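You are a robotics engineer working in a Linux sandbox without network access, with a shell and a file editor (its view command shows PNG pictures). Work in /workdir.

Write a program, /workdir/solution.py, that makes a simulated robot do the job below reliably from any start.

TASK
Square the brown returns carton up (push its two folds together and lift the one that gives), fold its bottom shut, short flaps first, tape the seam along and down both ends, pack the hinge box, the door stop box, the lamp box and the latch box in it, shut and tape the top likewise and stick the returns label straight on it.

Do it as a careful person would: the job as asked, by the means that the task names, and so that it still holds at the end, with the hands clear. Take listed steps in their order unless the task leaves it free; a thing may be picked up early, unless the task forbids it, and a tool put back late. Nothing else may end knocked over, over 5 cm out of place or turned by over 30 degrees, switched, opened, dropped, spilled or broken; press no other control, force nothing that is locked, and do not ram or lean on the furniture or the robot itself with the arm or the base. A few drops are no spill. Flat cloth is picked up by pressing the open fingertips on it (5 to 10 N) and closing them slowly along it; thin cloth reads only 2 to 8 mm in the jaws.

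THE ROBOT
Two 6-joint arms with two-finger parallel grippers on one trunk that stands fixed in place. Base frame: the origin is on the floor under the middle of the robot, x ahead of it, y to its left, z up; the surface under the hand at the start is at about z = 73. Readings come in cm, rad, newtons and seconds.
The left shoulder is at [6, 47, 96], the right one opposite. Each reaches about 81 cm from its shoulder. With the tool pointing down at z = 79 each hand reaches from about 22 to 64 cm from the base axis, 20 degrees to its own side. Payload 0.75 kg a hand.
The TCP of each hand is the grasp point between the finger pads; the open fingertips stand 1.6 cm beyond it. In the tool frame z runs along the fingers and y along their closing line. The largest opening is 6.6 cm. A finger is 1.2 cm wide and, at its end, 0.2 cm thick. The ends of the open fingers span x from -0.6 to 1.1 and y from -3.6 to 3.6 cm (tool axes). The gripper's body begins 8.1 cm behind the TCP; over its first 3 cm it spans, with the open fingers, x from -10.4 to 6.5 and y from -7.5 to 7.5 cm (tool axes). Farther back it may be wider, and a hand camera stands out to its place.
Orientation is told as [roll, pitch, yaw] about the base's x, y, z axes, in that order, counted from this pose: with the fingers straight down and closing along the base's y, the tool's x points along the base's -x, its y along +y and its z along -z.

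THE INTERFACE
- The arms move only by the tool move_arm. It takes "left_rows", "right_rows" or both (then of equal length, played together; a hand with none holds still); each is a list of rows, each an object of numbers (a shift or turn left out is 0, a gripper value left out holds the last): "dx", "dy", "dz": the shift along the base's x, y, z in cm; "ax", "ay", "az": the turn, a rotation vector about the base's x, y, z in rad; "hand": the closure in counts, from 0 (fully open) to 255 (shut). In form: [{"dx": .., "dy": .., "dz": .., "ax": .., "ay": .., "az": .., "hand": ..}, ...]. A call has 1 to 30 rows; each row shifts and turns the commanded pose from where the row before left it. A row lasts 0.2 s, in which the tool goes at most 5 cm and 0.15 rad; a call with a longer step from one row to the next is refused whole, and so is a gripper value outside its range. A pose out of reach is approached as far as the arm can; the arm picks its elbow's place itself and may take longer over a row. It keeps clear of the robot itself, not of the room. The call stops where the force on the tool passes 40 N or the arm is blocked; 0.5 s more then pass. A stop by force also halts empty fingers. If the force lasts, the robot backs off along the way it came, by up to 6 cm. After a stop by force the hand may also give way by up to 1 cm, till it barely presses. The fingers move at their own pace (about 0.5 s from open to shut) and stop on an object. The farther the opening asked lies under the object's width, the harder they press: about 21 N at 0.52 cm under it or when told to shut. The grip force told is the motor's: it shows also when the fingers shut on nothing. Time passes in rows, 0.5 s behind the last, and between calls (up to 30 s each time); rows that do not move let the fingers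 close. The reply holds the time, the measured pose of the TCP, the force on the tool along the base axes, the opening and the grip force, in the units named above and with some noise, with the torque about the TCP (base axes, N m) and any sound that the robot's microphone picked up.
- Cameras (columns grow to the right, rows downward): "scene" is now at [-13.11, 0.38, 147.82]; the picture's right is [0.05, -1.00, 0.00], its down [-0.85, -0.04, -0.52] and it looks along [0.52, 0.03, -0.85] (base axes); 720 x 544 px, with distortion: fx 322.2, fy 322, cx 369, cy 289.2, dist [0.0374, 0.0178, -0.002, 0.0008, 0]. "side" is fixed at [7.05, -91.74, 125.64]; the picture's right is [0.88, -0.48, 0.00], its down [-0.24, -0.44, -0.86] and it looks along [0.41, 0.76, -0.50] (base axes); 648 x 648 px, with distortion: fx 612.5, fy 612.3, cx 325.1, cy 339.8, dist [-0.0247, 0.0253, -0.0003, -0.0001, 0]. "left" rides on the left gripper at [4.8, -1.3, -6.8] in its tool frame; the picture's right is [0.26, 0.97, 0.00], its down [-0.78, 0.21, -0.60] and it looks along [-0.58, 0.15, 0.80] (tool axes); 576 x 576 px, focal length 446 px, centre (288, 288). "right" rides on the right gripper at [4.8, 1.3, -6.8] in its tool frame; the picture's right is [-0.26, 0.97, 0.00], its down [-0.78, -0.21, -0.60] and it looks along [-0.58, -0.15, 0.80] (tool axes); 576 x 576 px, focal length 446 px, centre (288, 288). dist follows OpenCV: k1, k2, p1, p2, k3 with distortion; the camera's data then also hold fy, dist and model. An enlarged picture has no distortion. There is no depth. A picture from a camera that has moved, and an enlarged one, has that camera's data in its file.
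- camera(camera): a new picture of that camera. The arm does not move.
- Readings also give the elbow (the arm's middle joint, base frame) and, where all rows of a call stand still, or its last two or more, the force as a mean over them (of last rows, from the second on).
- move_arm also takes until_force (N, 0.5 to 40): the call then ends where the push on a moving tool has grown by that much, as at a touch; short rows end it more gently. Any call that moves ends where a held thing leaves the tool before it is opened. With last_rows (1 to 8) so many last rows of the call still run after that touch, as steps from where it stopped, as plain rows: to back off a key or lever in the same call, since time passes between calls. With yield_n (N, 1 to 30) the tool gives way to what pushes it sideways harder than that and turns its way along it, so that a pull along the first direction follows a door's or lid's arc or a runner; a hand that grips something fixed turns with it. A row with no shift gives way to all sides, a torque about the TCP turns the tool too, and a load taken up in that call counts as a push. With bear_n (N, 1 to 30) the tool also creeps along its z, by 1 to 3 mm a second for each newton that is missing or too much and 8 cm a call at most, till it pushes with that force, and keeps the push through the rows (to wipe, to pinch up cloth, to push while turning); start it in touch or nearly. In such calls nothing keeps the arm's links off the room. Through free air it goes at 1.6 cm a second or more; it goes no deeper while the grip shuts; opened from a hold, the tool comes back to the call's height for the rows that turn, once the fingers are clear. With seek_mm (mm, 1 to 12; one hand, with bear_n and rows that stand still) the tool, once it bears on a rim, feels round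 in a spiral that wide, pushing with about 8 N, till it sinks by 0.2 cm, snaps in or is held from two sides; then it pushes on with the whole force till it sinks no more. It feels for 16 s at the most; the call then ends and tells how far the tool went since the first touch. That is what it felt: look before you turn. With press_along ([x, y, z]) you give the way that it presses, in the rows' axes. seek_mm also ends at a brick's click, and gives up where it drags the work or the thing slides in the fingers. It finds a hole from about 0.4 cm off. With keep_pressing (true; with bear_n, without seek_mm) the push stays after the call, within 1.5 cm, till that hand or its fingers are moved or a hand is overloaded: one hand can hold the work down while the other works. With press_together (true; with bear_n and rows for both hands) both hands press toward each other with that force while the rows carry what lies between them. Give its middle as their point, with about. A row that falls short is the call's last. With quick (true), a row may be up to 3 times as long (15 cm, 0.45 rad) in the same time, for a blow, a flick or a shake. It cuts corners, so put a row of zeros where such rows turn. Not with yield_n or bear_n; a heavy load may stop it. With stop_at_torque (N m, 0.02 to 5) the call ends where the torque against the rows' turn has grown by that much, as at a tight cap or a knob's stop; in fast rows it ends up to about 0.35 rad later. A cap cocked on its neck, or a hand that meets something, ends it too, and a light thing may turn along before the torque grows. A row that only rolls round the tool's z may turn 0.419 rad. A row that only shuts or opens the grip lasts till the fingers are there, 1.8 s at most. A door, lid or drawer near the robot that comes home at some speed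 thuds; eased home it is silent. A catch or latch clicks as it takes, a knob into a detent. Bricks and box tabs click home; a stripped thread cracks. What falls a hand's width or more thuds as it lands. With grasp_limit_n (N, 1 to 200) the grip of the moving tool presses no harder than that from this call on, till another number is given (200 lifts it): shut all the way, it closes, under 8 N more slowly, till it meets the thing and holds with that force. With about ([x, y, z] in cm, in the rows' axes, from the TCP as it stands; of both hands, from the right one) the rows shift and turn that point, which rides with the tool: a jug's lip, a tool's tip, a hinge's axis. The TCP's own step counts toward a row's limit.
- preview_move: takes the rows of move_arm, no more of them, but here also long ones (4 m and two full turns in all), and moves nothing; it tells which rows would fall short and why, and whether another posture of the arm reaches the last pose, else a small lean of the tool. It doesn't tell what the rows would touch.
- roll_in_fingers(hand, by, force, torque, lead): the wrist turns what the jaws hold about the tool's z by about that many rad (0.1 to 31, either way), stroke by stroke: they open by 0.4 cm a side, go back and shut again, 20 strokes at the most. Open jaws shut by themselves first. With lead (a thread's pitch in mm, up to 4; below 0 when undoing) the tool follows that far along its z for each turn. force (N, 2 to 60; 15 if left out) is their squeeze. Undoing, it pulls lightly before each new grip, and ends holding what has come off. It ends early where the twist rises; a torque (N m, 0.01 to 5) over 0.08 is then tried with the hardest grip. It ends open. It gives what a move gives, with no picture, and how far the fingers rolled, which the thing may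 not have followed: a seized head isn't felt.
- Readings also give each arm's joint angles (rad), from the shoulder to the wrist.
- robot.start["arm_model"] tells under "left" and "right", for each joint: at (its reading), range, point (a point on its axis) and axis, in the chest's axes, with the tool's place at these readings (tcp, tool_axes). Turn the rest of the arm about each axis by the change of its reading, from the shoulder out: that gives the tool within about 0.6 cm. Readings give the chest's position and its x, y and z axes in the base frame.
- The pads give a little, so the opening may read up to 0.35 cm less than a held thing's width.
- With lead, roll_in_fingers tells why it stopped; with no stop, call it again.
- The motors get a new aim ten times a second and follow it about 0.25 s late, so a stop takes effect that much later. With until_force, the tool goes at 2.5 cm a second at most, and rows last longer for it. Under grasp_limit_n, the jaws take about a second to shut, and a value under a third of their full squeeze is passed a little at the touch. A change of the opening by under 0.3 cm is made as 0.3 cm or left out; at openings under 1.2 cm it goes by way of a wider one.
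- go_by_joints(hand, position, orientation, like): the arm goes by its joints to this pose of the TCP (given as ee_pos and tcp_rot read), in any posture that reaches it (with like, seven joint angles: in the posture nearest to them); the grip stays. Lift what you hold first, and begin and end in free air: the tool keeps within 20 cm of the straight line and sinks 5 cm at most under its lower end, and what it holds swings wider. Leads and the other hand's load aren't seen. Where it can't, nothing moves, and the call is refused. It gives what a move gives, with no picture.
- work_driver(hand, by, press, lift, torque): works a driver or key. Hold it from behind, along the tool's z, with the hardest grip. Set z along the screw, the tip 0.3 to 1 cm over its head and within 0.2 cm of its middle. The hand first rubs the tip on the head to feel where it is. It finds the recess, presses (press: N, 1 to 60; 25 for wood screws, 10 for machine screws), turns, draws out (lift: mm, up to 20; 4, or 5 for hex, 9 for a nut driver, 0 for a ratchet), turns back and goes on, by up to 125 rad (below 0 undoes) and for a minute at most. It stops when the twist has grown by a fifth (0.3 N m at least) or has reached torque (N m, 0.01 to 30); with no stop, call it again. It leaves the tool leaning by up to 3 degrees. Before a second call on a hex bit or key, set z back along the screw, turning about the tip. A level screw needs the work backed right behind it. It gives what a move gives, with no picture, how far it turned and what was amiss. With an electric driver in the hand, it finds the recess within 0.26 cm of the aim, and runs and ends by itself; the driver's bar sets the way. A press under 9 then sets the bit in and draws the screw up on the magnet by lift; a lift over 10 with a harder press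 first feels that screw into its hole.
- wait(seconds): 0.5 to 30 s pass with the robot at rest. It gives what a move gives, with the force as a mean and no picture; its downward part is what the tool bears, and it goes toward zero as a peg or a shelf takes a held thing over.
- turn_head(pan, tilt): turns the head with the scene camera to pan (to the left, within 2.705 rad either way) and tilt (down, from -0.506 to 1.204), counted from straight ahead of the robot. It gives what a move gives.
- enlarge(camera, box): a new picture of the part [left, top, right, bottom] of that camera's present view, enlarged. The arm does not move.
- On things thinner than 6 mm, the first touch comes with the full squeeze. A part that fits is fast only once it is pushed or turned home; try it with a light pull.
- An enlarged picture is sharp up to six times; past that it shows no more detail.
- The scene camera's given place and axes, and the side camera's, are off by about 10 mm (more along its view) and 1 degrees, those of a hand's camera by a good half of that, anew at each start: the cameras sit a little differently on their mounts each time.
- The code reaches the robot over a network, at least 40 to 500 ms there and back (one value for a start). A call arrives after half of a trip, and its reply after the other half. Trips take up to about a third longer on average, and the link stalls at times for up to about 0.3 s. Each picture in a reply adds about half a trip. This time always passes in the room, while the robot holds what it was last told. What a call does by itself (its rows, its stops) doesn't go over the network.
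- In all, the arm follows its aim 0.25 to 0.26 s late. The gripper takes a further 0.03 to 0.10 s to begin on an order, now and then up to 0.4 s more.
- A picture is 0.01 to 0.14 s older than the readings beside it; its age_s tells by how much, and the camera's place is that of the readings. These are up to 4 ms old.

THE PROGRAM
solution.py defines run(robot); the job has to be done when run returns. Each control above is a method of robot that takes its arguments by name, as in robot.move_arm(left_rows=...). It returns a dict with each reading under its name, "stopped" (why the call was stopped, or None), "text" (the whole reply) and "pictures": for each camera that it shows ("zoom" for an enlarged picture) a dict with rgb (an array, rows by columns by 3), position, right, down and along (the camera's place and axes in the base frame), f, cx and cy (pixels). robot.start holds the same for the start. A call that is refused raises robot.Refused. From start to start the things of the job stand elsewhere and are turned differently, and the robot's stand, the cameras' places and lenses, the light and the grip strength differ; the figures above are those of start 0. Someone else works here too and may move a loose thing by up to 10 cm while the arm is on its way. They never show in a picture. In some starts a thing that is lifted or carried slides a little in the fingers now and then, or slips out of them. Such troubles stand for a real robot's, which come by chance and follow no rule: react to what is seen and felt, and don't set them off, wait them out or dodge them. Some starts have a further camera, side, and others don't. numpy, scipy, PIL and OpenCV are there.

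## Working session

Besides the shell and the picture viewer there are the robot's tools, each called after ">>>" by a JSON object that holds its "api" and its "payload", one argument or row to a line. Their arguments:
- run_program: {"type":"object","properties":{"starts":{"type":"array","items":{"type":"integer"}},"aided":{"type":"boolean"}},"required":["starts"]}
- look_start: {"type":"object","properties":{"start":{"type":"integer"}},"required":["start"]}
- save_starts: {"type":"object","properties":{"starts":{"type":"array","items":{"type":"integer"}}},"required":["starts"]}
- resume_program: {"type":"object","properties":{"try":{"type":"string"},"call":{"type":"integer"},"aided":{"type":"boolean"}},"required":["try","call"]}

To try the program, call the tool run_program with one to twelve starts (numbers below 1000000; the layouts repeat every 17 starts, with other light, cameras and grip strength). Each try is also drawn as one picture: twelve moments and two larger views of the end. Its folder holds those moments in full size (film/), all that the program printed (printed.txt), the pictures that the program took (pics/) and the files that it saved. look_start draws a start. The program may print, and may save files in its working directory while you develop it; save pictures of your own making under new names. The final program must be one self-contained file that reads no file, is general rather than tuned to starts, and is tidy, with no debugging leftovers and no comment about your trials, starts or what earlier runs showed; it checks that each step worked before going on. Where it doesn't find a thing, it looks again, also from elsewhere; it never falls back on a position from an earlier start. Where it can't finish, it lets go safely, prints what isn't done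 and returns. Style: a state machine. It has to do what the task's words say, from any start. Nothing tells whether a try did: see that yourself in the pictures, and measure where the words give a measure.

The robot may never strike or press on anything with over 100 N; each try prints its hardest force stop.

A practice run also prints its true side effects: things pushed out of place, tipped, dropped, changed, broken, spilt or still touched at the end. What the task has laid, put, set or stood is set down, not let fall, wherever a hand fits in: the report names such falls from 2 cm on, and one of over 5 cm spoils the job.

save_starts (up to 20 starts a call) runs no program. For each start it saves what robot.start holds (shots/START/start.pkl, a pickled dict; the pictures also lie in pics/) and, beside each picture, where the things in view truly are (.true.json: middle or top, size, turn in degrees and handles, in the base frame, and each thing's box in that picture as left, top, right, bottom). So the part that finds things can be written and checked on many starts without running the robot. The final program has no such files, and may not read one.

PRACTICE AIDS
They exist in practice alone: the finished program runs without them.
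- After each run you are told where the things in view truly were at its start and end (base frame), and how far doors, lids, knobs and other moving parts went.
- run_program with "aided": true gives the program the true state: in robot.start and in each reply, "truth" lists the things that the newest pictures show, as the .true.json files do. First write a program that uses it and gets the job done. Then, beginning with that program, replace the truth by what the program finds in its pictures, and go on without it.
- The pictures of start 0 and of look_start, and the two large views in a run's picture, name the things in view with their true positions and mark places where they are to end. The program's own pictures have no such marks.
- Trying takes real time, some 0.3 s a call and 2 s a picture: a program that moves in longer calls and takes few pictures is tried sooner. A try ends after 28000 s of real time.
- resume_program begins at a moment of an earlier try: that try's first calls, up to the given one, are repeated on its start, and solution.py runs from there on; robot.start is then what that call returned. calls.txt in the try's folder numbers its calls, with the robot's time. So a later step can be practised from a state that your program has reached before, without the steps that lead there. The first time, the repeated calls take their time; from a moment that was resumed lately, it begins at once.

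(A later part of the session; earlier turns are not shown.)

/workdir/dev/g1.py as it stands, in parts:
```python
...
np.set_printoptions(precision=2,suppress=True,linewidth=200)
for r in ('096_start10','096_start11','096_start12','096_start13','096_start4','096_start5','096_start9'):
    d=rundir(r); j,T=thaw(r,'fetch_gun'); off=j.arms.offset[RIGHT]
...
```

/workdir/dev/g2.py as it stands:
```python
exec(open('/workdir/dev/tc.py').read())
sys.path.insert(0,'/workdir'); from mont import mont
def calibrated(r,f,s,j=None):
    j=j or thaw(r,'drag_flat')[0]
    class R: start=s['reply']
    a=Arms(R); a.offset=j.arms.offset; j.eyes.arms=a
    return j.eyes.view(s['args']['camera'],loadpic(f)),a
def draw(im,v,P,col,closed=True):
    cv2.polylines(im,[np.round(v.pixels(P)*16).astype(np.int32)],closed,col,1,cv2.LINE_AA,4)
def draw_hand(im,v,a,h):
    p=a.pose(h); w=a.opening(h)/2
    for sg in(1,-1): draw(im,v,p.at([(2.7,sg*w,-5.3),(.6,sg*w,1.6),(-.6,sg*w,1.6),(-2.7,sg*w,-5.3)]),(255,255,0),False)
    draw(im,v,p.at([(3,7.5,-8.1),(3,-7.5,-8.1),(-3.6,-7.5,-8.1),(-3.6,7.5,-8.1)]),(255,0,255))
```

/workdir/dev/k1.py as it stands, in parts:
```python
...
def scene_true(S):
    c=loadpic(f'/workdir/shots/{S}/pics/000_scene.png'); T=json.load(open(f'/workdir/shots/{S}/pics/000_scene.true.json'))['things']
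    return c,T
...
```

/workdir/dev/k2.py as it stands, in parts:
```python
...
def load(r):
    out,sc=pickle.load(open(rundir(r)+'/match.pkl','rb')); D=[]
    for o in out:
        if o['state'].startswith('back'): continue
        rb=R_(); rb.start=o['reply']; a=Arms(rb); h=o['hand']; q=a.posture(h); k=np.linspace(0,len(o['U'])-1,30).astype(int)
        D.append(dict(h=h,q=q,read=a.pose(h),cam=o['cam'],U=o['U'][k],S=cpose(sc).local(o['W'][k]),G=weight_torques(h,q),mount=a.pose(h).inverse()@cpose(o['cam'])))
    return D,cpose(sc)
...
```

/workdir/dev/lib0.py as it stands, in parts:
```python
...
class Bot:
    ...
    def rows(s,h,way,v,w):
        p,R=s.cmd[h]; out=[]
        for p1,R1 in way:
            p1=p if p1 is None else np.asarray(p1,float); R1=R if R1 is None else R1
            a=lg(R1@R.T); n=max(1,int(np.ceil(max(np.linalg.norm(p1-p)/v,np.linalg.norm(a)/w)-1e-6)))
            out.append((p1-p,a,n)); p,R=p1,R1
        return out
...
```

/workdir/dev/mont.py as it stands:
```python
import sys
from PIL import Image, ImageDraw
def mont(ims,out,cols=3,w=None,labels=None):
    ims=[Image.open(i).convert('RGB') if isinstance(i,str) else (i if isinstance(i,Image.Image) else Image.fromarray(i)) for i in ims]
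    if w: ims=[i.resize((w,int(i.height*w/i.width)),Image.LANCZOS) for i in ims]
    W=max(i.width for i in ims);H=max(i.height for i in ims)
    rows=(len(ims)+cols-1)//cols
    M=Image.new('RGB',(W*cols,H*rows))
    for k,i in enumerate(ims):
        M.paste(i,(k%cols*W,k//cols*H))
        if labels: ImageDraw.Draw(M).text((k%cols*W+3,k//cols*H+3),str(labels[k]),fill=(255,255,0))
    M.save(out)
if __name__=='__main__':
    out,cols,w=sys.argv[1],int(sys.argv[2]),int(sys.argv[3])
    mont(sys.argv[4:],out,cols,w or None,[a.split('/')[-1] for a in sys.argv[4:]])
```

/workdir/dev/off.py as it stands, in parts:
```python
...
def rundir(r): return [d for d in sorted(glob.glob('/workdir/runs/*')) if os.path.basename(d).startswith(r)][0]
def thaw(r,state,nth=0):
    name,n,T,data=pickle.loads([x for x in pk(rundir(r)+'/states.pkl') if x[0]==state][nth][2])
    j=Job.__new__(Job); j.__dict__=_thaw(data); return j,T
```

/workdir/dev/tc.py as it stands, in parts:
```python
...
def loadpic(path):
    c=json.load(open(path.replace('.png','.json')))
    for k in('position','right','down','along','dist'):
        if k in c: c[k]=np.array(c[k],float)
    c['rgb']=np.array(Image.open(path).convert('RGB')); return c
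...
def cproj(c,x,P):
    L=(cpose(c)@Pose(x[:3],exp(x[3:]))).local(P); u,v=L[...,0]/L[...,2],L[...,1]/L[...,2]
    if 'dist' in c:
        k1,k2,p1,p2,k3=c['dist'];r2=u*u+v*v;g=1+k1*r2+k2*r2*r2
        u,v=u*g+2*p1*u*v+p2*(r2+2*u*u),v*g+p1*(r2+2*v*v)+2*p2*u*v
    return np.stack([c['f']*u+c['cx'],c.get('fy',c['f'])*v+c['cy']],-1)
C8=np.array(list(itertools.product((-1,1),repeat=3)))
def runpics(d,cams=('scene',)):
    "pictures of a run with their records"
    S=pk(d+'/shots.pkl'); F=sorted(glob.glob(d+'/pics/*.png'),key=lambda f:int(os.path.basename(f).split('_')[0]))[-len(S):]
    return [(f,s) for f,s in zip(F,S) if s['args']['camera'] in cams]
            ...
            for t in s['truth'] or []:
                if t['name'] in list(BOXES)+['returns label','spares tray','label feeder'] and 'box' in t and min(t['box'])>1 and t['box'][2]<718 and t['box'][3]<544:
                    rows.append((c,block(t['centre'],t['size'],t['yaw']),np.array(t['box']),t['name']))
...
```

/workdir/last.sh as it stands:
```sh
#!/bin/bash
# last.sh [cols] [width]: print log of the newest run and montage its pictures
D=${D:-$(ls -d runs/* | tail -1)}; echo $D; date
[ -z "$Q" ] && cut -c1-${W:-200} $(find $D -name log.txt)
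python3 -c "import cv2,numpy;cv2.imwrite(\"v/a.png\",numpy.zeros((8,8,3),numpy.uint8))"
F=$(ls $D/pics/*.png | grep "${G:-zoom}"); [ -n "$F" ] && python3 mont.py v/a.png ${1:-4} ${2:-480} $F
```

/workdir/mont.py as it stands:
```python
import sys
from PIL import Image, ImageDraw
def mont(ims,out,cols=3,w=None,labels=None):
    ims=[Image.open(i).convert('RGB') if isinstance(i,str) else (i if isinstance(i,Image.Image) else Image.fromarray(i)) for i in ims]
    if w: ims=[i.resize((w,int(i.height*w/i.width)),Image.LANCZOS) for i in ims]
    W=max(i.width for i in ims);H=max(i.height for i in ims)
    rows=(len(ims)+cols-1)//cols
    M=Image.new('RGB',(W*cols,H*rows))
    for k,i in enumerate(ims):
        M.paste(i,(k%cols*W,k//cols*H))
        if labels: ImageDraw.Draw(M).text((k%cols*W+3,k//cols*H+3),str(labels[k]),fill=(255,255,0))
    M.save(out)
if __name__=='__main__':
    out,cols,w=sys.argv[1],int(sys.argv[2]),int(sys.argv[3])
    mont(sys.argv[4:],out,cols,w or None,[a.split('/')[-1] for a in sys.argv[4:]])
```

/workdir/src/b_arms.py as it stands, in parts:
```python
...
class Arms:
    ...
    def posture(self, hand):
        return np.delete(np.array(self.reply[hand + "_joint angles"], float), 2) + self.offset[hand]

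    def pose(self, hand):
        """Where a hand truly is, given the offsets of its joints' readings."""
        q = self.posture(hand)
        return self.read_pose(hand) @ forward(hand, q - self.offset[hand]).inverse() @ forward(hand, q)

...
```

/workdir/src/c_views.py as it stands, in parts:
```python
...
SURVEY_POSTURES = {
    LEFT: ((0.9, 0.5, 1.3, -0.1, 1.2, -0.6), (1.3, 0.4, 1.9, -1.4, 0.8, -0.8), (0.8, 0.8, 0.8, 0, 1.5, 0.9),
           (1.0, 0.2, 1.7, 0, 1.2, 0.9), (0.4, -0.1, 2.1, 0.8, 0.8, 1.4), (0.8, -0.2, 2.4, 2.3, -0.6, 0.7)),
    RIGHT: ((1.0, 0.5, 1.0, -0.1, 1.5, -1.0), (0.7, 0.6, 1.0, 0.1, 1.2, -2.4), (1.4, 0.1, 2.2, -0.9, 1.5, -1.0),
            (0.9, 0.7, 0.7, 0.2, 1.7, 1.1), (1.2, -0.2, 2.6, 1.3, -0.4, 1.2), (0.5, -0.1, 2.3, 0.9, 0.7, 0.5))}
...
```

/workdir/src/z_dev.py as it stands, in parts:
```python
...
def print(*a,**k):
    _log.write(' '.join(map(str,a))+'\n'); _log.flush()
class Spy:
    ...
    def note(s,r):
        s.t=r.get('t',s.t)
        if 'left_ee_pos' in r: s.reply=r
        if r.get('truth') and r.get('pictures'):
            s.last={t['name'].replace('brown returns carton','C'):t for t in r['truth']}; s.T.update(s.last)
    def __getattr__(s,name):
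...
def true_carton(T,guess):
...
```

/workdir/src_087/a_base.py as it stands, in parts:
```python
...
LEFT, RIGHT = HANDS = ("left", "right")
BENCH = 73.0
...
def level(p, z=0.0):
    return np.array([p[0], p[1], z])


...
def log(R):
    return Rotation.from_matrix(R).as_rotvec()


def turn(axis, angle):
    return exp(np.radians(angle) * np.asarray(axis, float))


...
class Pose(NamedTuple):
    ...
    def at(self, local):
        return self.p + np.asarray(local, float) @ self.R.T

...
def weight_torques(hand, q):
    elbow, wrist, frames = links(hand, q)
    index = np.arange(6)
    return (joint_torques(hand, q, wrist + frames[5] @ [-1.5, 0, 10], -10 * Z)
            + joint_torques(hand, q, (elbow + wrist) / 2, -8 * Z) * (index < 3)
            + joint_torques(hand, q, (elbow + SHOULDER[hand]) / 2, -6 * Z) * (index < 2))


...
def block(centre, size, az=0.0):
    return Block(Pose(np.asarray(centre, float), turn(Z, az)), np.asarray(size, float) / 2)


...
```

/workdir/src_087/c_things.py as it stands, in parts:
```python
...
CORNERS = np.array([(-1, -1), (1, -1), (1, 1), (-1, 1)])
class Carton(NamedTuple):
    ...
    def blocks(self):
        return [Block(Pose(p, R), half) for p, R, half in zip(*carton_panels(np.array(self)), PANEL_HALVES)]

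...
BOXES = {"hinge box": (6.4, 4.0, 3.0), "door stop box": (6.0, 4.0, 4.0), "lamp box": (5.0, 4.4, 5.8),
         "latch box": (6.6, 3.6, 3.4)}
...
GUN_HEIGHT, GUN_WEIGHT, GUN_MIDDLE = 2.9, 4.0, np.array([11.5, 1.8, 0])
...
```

```bash
cd /workdir; G="png" ./last.sh 3 560
```

```text
runs/097_start11
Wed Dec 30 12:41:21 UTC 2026
== fetch_gun n=307 t=381.4
   n=311 t=383.2 r p[ 27.  -54.1 101. ] err[ 0.   0.1 -0. ] P[0. 0. 0.] F[0.8 0.6 0.9] w6.6
   n=315 t=387.4 r p[ 35.4 -67.6  77.9] err[ 0.2 -0.2  0. ] P[0. 0. 0.] F[-3.6  2.2  3. ] w6.6
   n=316 t=388.4 r p[ 35.7 -67.8  78. ] err[-0.1  0.1 -0. ] P[0. 0. 0.] F[-3.3  2.6  2.5] w6.6
   n=317 t=389.4 r p[ 37.6 -67.4  75.6] err[-0.2 -0.  -0.1] P[0. 0. 0.] F[-2.9  2.8  3. ] w6.6
   n=318 t=390.3 r p[ 37.6 -67.4  75.4] err[-0.3 -0.   0.1] P[0. 0. 0.] F[-0.4  2.   3.2] w6.6
   n=319 t=391.1 r p[ 37.5 -67.5  75.4] err[-0.1  0.1  0.1] P[0. 0. 0.] F[0.6 1.5 1. ] w6.6
q [-0.84, 0.49, 2.28, 1.51, 0.51, 0.69] [ 4.9 -0.1 -0.5]
   n=322 t=392.6 r p[ 37.4 -67.5  75.4] err[-0.1  0.2  0.1] P[0. 0. 0.] F[ 0.1 -0.5  0.2] w2.22
{'name': 'blue tape gun', 'centre': [41.5, -65.3, 75.9], 'size': [30.7, 12.5, 5.8], 'yaw': 13.0, 'tilt': 0, 'foot_top_z': [73.0, 78.8], 'handles': [[32.9, -69.1, 75.9]]}
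   n=325 t=397.2 r p[ 37.2 -67.3  85.5] err[ 0.1 -0.  -0. ] P[0. 0. 0.] F[ 0.2  0.5 -9.5] w2.16
   n=326 t=399.8 r p[ 37.1 -67.5  99.6] err[ 0.3  0.1 -0.1] P[0. 0. 0.] F[-0.1 -0.1 -7.4] w2.16
== tape_right_end n=326 t=399.8
```

View /workdir/v/a.png

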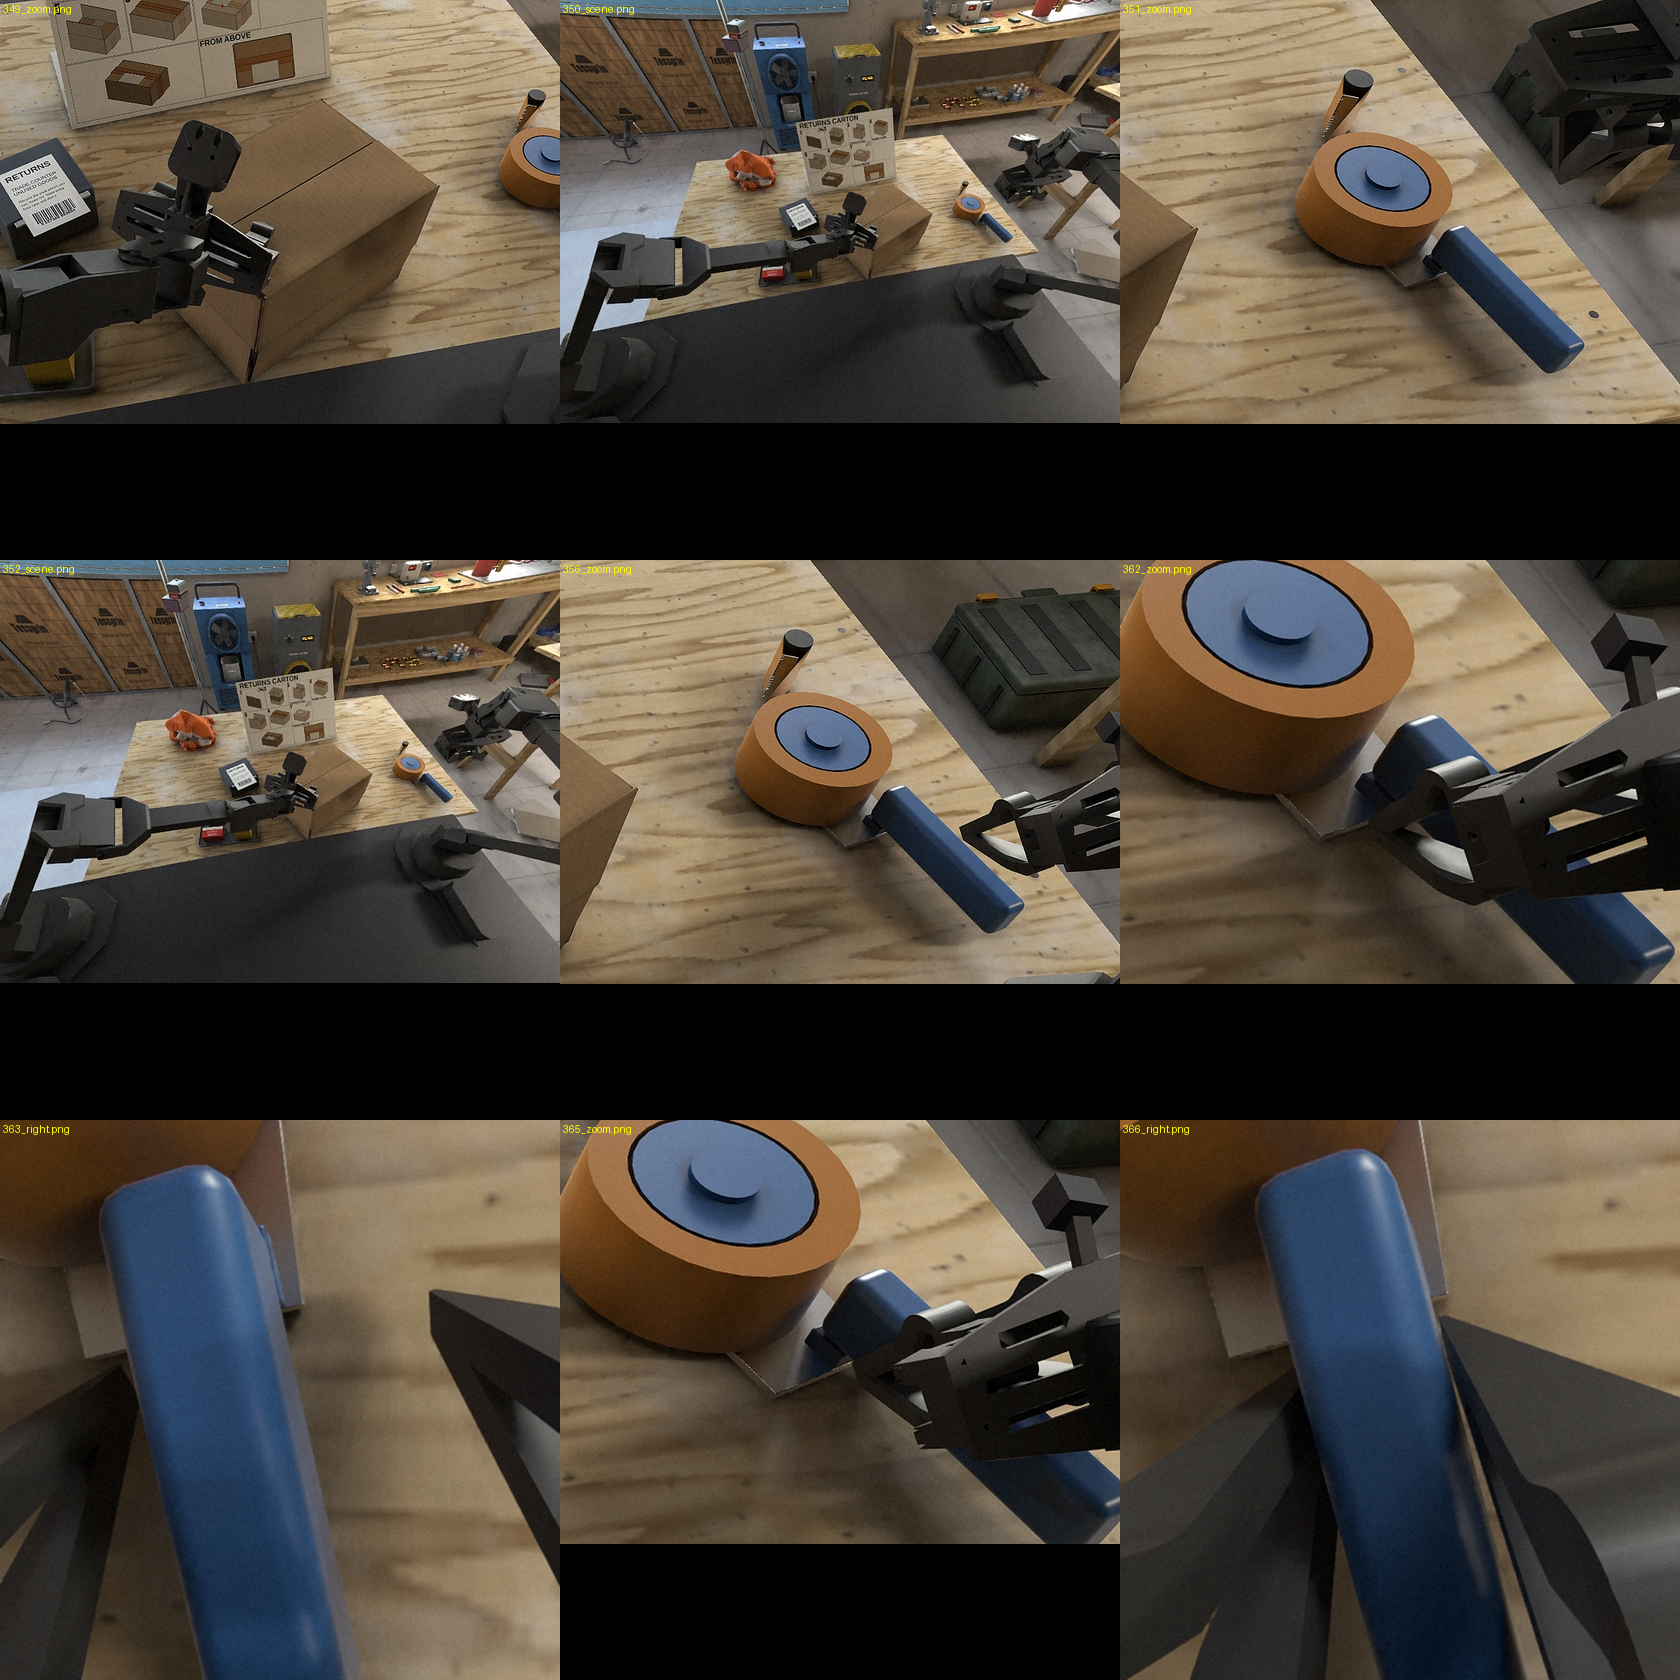

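```bash
cd /workdir; cat > /tmp/x.py <<'E'
exec(open('/workdir/dev/g2.py').read())
out=[]; j=thaw('096_start11','drag_flat')[0]
P=[(f,s) for f,s in runpics(rundir('097')) if s['call']=='enlarge']
for f,s in P[-3:]:
    v,a=calibrated('',f,s,j); im=(255*(v.rgb/255)**.6).astype(np.uint8); draw_hand(im,v,a,RIGHT); out.append(im)
    t=([t for t in s['truth'] if t['name']=='blue tape gun'] or [thaw('096_start11','fetch_gun')[1]['blue tape gun']])[0]
    G=Pose(level(t['handles'][0],BENCH+GUN_HEIGHT),turn(Z,t['yaw'])); draw(im,v,G.at(np.c_[CORNERS*(6,1),[1.6]*4]),(0,255,0))
    print(f,a.posture(RIGHT).round(2).tolist(),weight_torques(RIGHT,a.posture(RIGHT)).round(2).tolist(),t['handles'],t['yaw'],s['reply']['right_ee_pos'])
for h in HANDS:
    for q in SURVEY_POSTURES[h]: print(h,q,weight_torques(h,np.array(q)).round(2).tolist())
mont(out,'/workdir/v/a.png',3,600)
E
python3 /tmp/x.py
```

```text
/workdir/runs/097_start11/pics/356_zoom.png [-1.0, 0.19, 2.38, 1.1, 0.64, 1.01] [0.0, 4.87, 2.46, -0.23, -0.24, 0.0] [[32.6, -68.3, 75.9]] 11.0 [32.05, -67.83, 83.11]
/workdir/runs/097_start11/pics/362_zoom.png [-0.84, 0.49, 2.28, 1.51, 0.51, 0.69] [0.0, 5.85, 1.78, -0.14, -0.34, 0.0] [[32.6, -68.3, 75.9]] 11.0 [37.68, -67.25, 75.83]
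/workdir/runs/097_start11/pics/365_zoom.png [-0.84, 0.49, 2.28, 1.51, 0.52, 0.68] [0.0, 5.85, 1.78, -0.14, -0.35, 0.0] [[32.9, -69.1, 75.9]] 13.0 [37.67, -67.31, 75.84]
left (0.9, 0.5, 1.3, -0.1, 1.2, -0.6) [0.0, 8.48, 4.35, 0.0, 0.26, -0.02]
left (1.3, 0.4, 1.9, -1.4, 0.8, -0.8) [0.0, 7.18, 3.56, 0.46, -0.33, -0.03]
left (0.8, 0.8, 0.8, 0, 1.5, 0.9) [0.0, 9.73, 4.33, 0.12, 0.13, 0.0]
left (1.0, 0.2, 1.7, 0, 1.2, 0.9) [0.0, 6.6, 4.11, 0.11, 0.13, 0.0]
left (0.4, -0.1, 2.1, 0.8, 0.8, 1.4) [0.0, 4.85, 4.22, -0.36, 0.16, 0.04]
left (0.8, -0.2, 2.4, 2.3, -0.6, 0.7) [0.0, 3.69, 3.71, 0.35, -0.02, 0.06]
right (1.0, 0.5, 1.0, -0.1, 1.5, -1.0) [0.0, 8.54, 4.41, -0.03, 0.22, -0.03]
right (0.7, 0.6, 1.0, 0.1, 1.2, -2.4) [0.0, 9.03, 4.43, -0.2, 0.23, -0.04]
right (1.4, 0.1, 2.2, -0.9, 1.5, -1.0) [0.0, 4.65, 2.77, 0.52, -0.59, 0.03]
right (0.9, 0.7, 0.7, 0.2, 1.7, 1.1) [0.0, 9.27, 4.25, -0.07, 0.11, 0.02]
right (1.2, -0.2, 2.6, 1.3, -0.4, 1.2) [0.0, 3.42, 3.43, 0.31, 0.49, 0.1]
right (0.5, -0.1, 2.3, 0.9, 0.7, 0.5) [0.0, 4.48, 3.85, -0.31, 0.11, 0.08]
```

View /workdir/v/a.png

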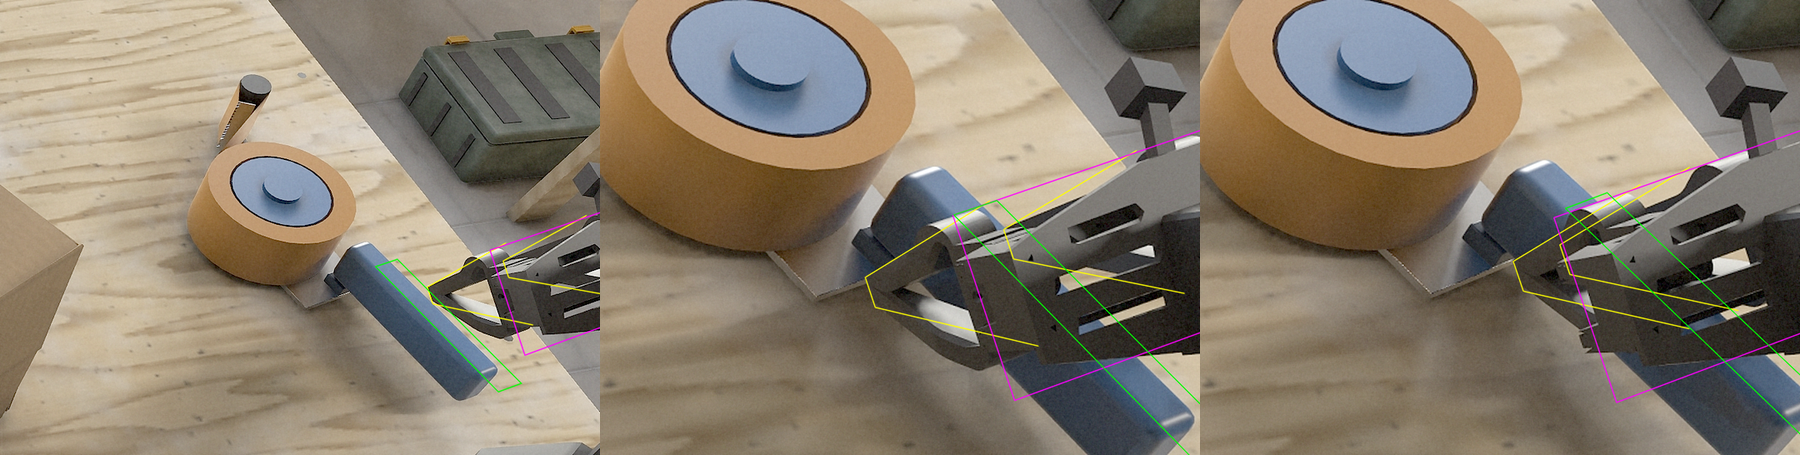

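```bash
cd /workdir; cat > /tmp/x.py <<'E'
exec(open('/workdir/dev/g2.py').read())
np.set_printoptions(precision=1)
out=[]
for r in ('096_start11','096_start9','096_start10','096_start5'):
    j,T0=thaw(r,'drag_flat'); print(r,'R',np.degrees(j.arms.offset[RIGHT]),'L',np.degrees(j.arms.offset[LEFT]))
    P=[(f,s) for f,s in runpics(rundir(r)) if s['call']=='enlarge' and s['state']=='survey'][8:]
    for k,(f,s) in enumerate(P):
        if k not in(0,1,6,7): continue
        v,a=calibrated(r,f,s,j); im=v.rgb.copy()
        T=dict(T0); T.update({t['name'].replace('brown returns carton','C'):t for t in s['truth']})
        for n,t in T.items():
            if n in list(BOXES)+['returns label','spares tray','label feeder']:
                b=block(t['centre'],t['size'],t['yaw']); draw(im,v,b.pose.at(np.c_[CORNERS*b.half[:2],[b.half[2]]*4]),(0,255,0))
        t=T['blue tape gun'];G=Pose(level(t['handles'][0],BENCH+GUN_HEIGHT),turn(Z,t['yaw'])); draw(im,v,G.at(np.c_[CORNERS*(6,1),[1.6]*4]),(0,255,0))
        for b in true_carton(T,j.carton)[0].blocks(): draw(im,v,b.pose.at(np.c_[CORNERS*b.half[:2],np.zeros(4)]),(0,255,255))
        out.append(im)
mont(out,'/workdir/v/a.png',4,450)
E
python3 /tmp/x.py
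```

```text
096_start11 R [ 0.9 -0.1  0.4  0.9 -3.1 -0.4] L [-1.5  0.2 -0.   0.8  3.7 -1.9]
096_start9 R [-1.6 -0.4  0.3  2.1  1.5 -0.5] L [ 1.3  0.2 -0.2 -1.  -3.   2.3]
096_start10 R [-0.3 -0.2  0.1  3.  -2.6 -1.1] L [-1.5 -0.3 -0.1  2.2  2.1  2.6]
096_start5 R [ 0.6  0.  -0.1  0.9 -0.4 -0.2] L [ 0.8  0.5  0.  -5.3  3.5  6. ]
```

View /workdir/v/a.png

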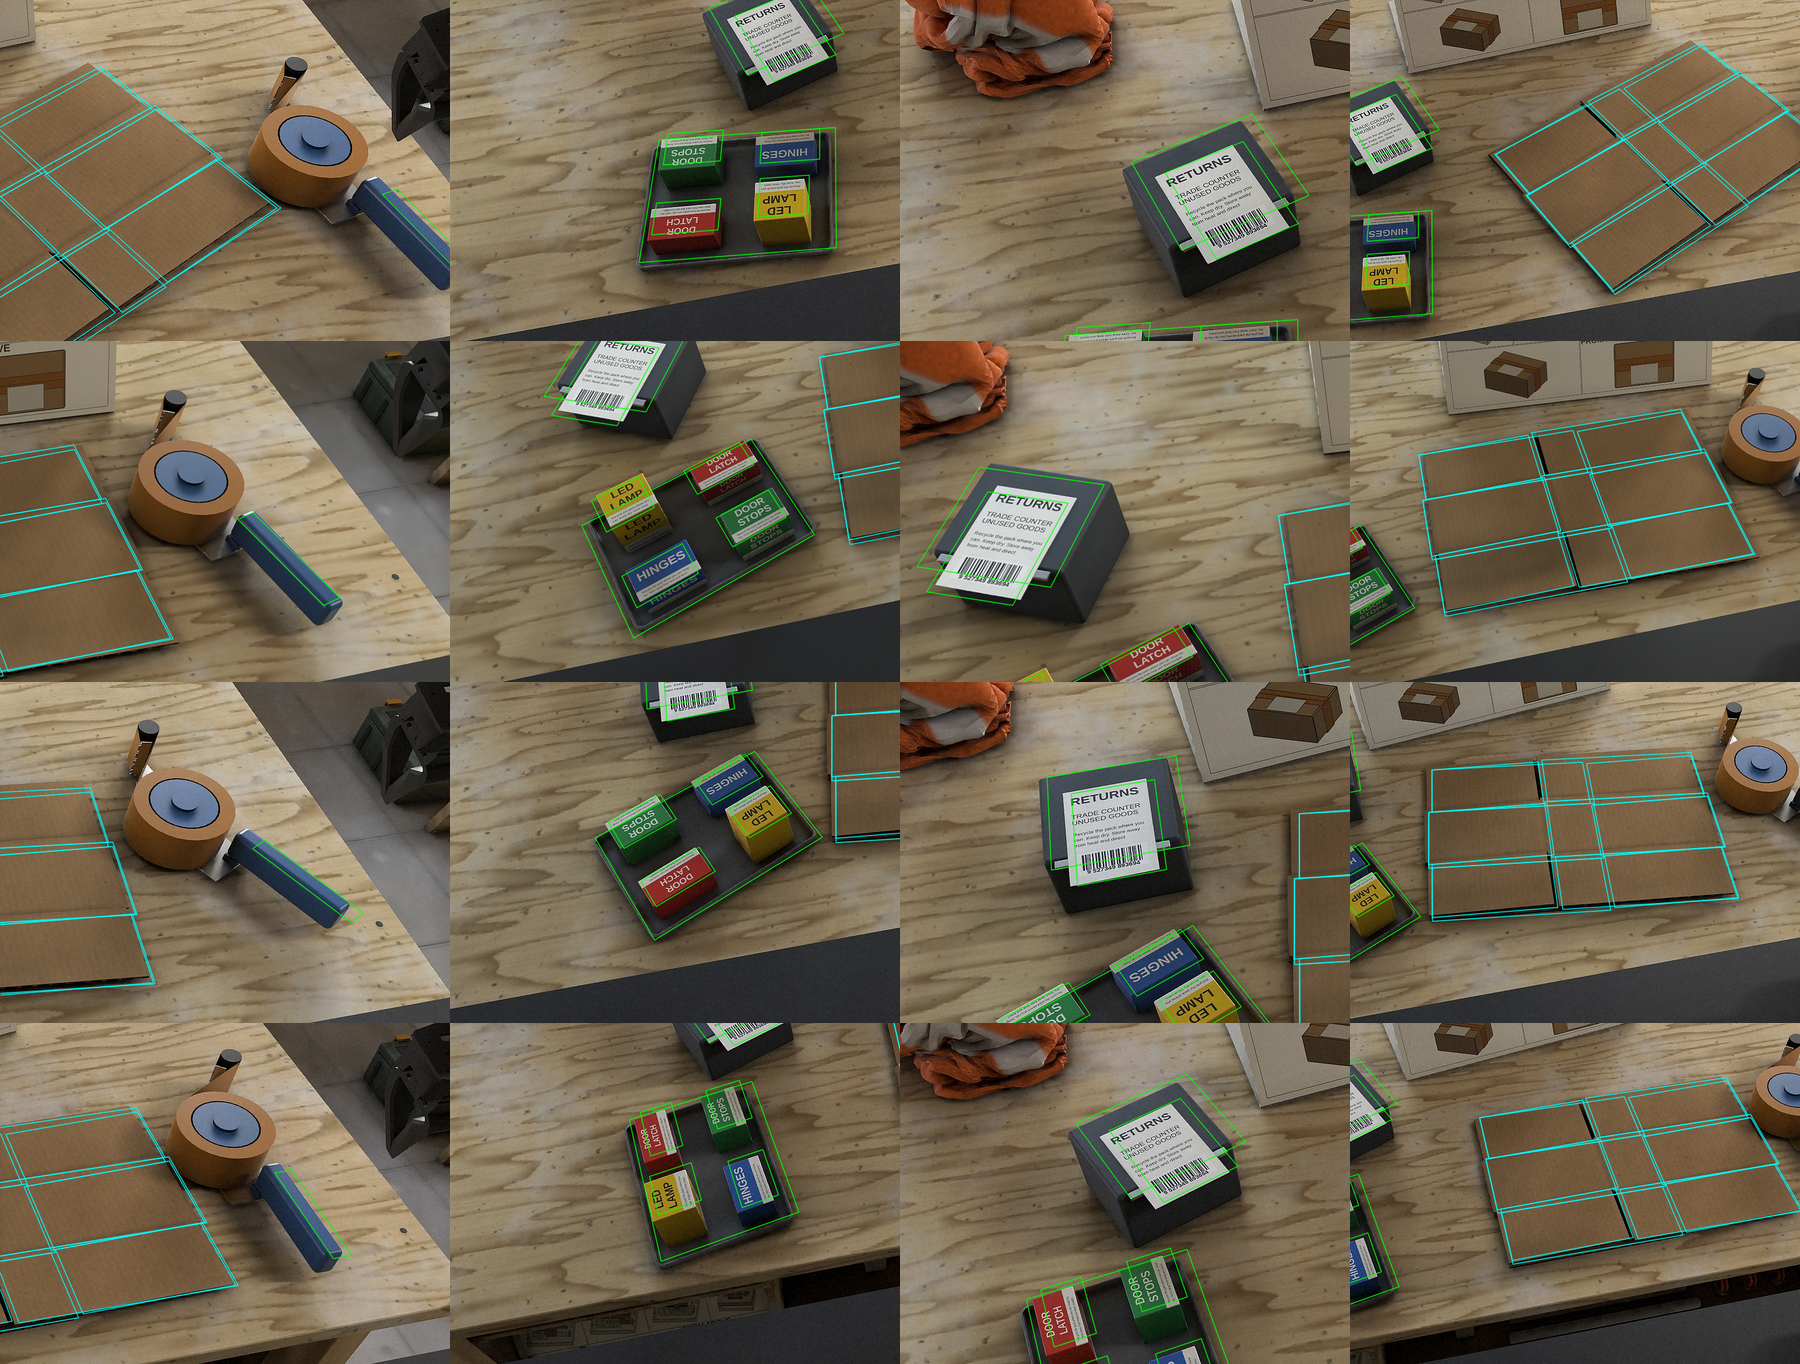

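```bash
cd /workdir; cat > /tmp/x.py <<'E'
exec(open('/workdir/dev/g2.py').read())
np.set_printoptions(precision=2)
for r in ('096_start11','096_start9','096_start10','096_start5'):
    j,T0=thaw(r,'drag_flat'); rows=[]
    for f,s in [(f,s) for f,s in runpics(rundir(r)) if s['call']=='enlarge' and s['state'] in('survey','pack')]:
        c=loadpic(f)
        for t in s['truth'] or []:
            if t['name'] in list(BOXES)+['returns label','spares tray','label feeder'] and 'box' in t and min(t['box'])>1 and t['box'][2]<718 and t['box'][3]<544 and t.get('tilt',0)==0:
                c['rgb']=None; rows.append((c,block(t['centre'],t['size'],t['yaw']),np.array(t['box']),t['name']))
    def res(x):
        out=[]
        for c,b,box,_ in rows:
            uv=cproj(c,x,b.pose.at(C8*b.half)); out.append(np.r_[uv.min(0),uv.max(0)]-box)
        return np.array(out)
    q=least_squares(lambda x:np.r_[res(x).ravel(),x[:3]/1,x[3:]/.02],np.zeros(6),loss='soft_l1')
    m=j.eyes.mounts['scene']; x0=np.r_[m.p,log(m.R)]
    print(r,len(rows),'truth fit',q.x[:3],np.degrees(q.x[3:]),'mine',m.p,np.degrees(log(m.R)),'res',np.median(abs(res(q.x))),np.median(abs(res(x0))))
    seen=set()
    for row_,e,e0 in zip(rows,res(q.x),res(x0)):
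        if row_[3] not in seen: print('  ',row_[3],round(row_[0]['f']),e.round(1),e0.round(1)); seen.add(row_[3])
E
python3 /tmp/x.py
```

```text
096_start11 0 truth fit [0. 0. 0.] [0. 0. 0.] mine [ 0.35  0.11 -0.2 ] [ 0.33 -1.27 -1.29] res nan nan
096_start9 0 truth fit [0. 0. 0.] [0. 0. 0.] mine [-1.38 -0.25  1.61] [-0.52  0.53  1.66] res nan nan
096_start10 0 truth fit [0. 0. 0.] [0. 0. 0.] mine [ 0.01 -0.27 -0.07] [-0.78 -0.61 -1.18] res nan nan
096_start5 0 truth fit [0. 0. 0.] [0. 0. 0.] mine [-0.49  0.11 -0.9 ] [ 0.14 -0.84 -0.31] res nan nan
```

```bash
cd /workdir; ls shots | head -30 | tr '\n' ' '; cat > /tmp/x.py <<'E'
exec(open('/workdir/dev/g2.py').read())
np.set_printoptions(precision=2)
for n in (11,9,10,5):
    r=f'096_start{n}'; j,T0=thaw(r,'drag_flat'); rows=[]
    f=glob.glob(f'/workdir/shots/{n}/pics/*scene.png')[0]; c=loadpic(f); TT=json.load(open(f.replace('.png','.true.json')))['things']
    for t in TT:
        if t['name'] in list(BOXES)+['returns label','spares tray','label feeder']:
            rows.append((c,block(t['centre'],t['size'],t['yaw']),np.array(t['box']),t['name']))
        if t['name'] in('returns label','blue tape gun'): print('   ',t['name'],t['centre'],T0[t['name']]['centre'],t['box'])
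    def res(x):
        out=[]
        for c,b,box,_ in rows:
            uv=cproj(c,x,b.pose.at(C8*b.half)); out.append(np.r_[uv.min(0),uv.max(0)]-box)
        return np.array(out)
    q=least_squares(lambda x:np.r_[res(x).ravel(),x[:3]/1,x[3:]/.02],np.zeros(6),loss='soft_l1')
    m=j.eyes.mounts['scene']; x0=np.r_[m.p,log(m.R)]
    print(r,len(rows),'truth fit',q.x[:3],np.degrees(q.x[3:]),'mine',m.p,np.degrees(log(m.R)),'res',np.median(abs(res(q.x))),np.median(abs(res(x0))))
    for row_,e,e0,e1 in zip(rows,res(q.x),res(x0),res(0*x0)): print('  ',row_[3],e.round(1),e0.round(1),e1.round(1))
E
python3 /tmp/x.py
```

```text
0 1 10 11 12 13 14 15 16 2 3 4 5 6 7 8 9     returns label [49.1, 4.7, 80.5] [49.1, 4.7, 80.5] [246, 306, 289, 344]
096_start11 7 truth fit [ 0.12 -0.37 -0.93] [ 0.36 -0.56 -0.66] mine [ 0.35  0.11 -0.2 ] [ 0.33 -1.27 -1.29] res 0.4076595540066421 2.412681433565126
   hinge box [-0.5  0.  -0.2  0.2] [ 1.2 -2.4  1.4 -2.5] [-3.6 -1.4 -2.7 -0.7]
   door stop box [ 0.7 -0.6 -0.1  0.1] [ 2.1 -3.7  1.6 -3.2] [-3.1 -1.4 -3.1 -0.1]
   lamp box [ 0.5 -0.8 -0.3  0.1] [ 1.8 -3.3  0.9 -2.4] [-2.4 -2.  -2.5 -0.5]
   latch box [-0.2 -0.3  0.1  0.1] [ 0.8 -3.3  1.3 -3.2] [-3.6 -0.8 -2.6  0.3]
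   returns label [0.1 0.8 0.6 0.2] [ 2.4 -2.   2.7 -2.6] [-3.9 -1.  -2.6 -1.1]
   spares tray [ 0.1 -0.6 -0.6  0.7] [ 1.  -2.9  0.6 -2.7] [-3.2 -2.1 -2.5  1.2]
   label feeder [-6.2 -5.8  2.2  2.9] [-3.9 -8.5  4.4  0.2] [-10.5  -7.7  -0.7   1.9]
    returns label [52.4, 22.3, 80.5] [52.4, 22.3, 80.5] [273, 300, 310, 328]
096_start9 7 truth fit [-0.45  0.38  0.18] [-0.   -0.2   1.05] mine [-1.38 -0.25  1.61] [-0.52  0.53  1.66] res 0.432591835693529 1.085568898336163
   hinge box [ 0.1  0.  -0.1 -0.4] [-0.7  1.8 -0.3  2.2] [-4.   0.1 -4.3 -0.6]
   door stop box [-0.3 -0.  -1.  -0.8] [-0.7  1.  -0.9  0.8] [-4.   0.5 -4.9 -0.5]
   lamp box [ 0.4  0.3  0.7 -0. ] [-1.   1.8 -0.   2. ] [-3.1  0.2 -3.  -0.4]
   latch box [-0.5  0.5 -0.4  0.4] [-1.4  1.2 -0.8  1.7] [-3.8  0.9 -3.8  0.5]
   returns label [ 0.5 -0.6  0.4  0.3] [-1.7 -0.3 -1.2  1.3] [-2.4 -1.  -2.  -0. ]
   spares tray [ 0.8 -0.2 -0.1  0.4] [-0.7  0.3  0.2  3.2] [-2.8  0.2 -4.1  0.1]
   label feeder [-1.9 -1.8  0.5  3.4] [-4.2 -1.7 -0.9  4.3] [-4.6 -2.3 -2.   3.3]
    returns label [54.8, 13.7, 80.5] [54.8, 13.7, 80.5] [357, 229, 387, 259]
096_start10 7 truth fit [ 0.01  0.02 -0.73] [-0.8  -0.23 -0.47] mine [ 0.01 -0.27 -0.07] [-0.78 -0.61 -1.18] res 0.26822093265596436 1.4087479296846652
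   hinge box [ 0.1 -0.2  0.2  0.1] [2.2 1.  2.4 1.2] [-1.2  4.1 -0.9  4.7]
   door stop box [-0.  -0.7 -0.6 -0.1] [1.8 0.2 1.2 0.7] [-1.7  4.  -1.8  4.9]
   lamp box [-0.3 -0.5 -0.6  0. ] [1.6 1.  1.5 1.5] [-1.3  3.9 -1.4  4.8]
   latch box [0.3 0.1 0.5 0. ] [1.8 1.3 2.1 1.1] [-1.2  4.9 -0.5  5.2]
   returns label [ 0.7  0.4  0.2 -0.5] [3.1 1.  3.1 0.6] [-0.9  4.7 -1.5  3.7]
   spares tray [-0.5 -0.2  0.7  0.6] [1.2 1.  2.7 1.7] [-2.1  4.1 -0.   6. ]
   label feeder [-1.1 -0.1  0.2  2.8] [1.3 0.5 3.2 4. ] [-2.8  4.3 -1.5  7. ]
    returns label [59.0, 9.5, 80.5] [59.0, 9.5, 80.5] [250, 274, 288, 301]
096_start5 7 truth fit [ 0.01  0.25 -1.6 ] [ 0.74 -0.67 -0.19] mine [-0.49  0.11 -0.9 ] [ 0.14 -0.84 -0.31] res 0.4288526875217542 2.38104750576953
   hinge box [-0.4 -0.  -0.2  0.2] [ 1.6 -2.6  1.9 -2.3] [-5.9 -1.7 -5.  -0.9]
   door stop box [ 0.4  0.6 -0.4  0.1] [ 2.2 -2.2  1.6 -2.6] [-5.6 -1.6 -5.6 -1.6]
   lamp box [ 0.6 -0.  -0.7 -0.4] [ 2.6 -2.7  1.3 -3. ] [-5.9 -1.3 -6.2 -1.1]
   latch box [-0.1 -0.3  0.5  0.1] [ 1.7 -3.1  2.4 -2.7] [-6.8 -2.2 -5.4 -1.2]
   returns label [-1.1 -2.8  0.5  1.3] [ 0.6 -5.9  2.4 -1.6] [-7.4 -6.1 -4.7 -1.2]
   spares tray [ 0.6 -0.4  0.1  0.1] [ 2.4 -3.3  2.2 -2.4] [-6.1 -2.8 -4.6 -0.2]
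   label feeder [-1.5 -1.   2.9  2.6] [ 0.1 -4.2  4.7 -0.2] [-8.2 -4.5 -2.1  0.3]
```

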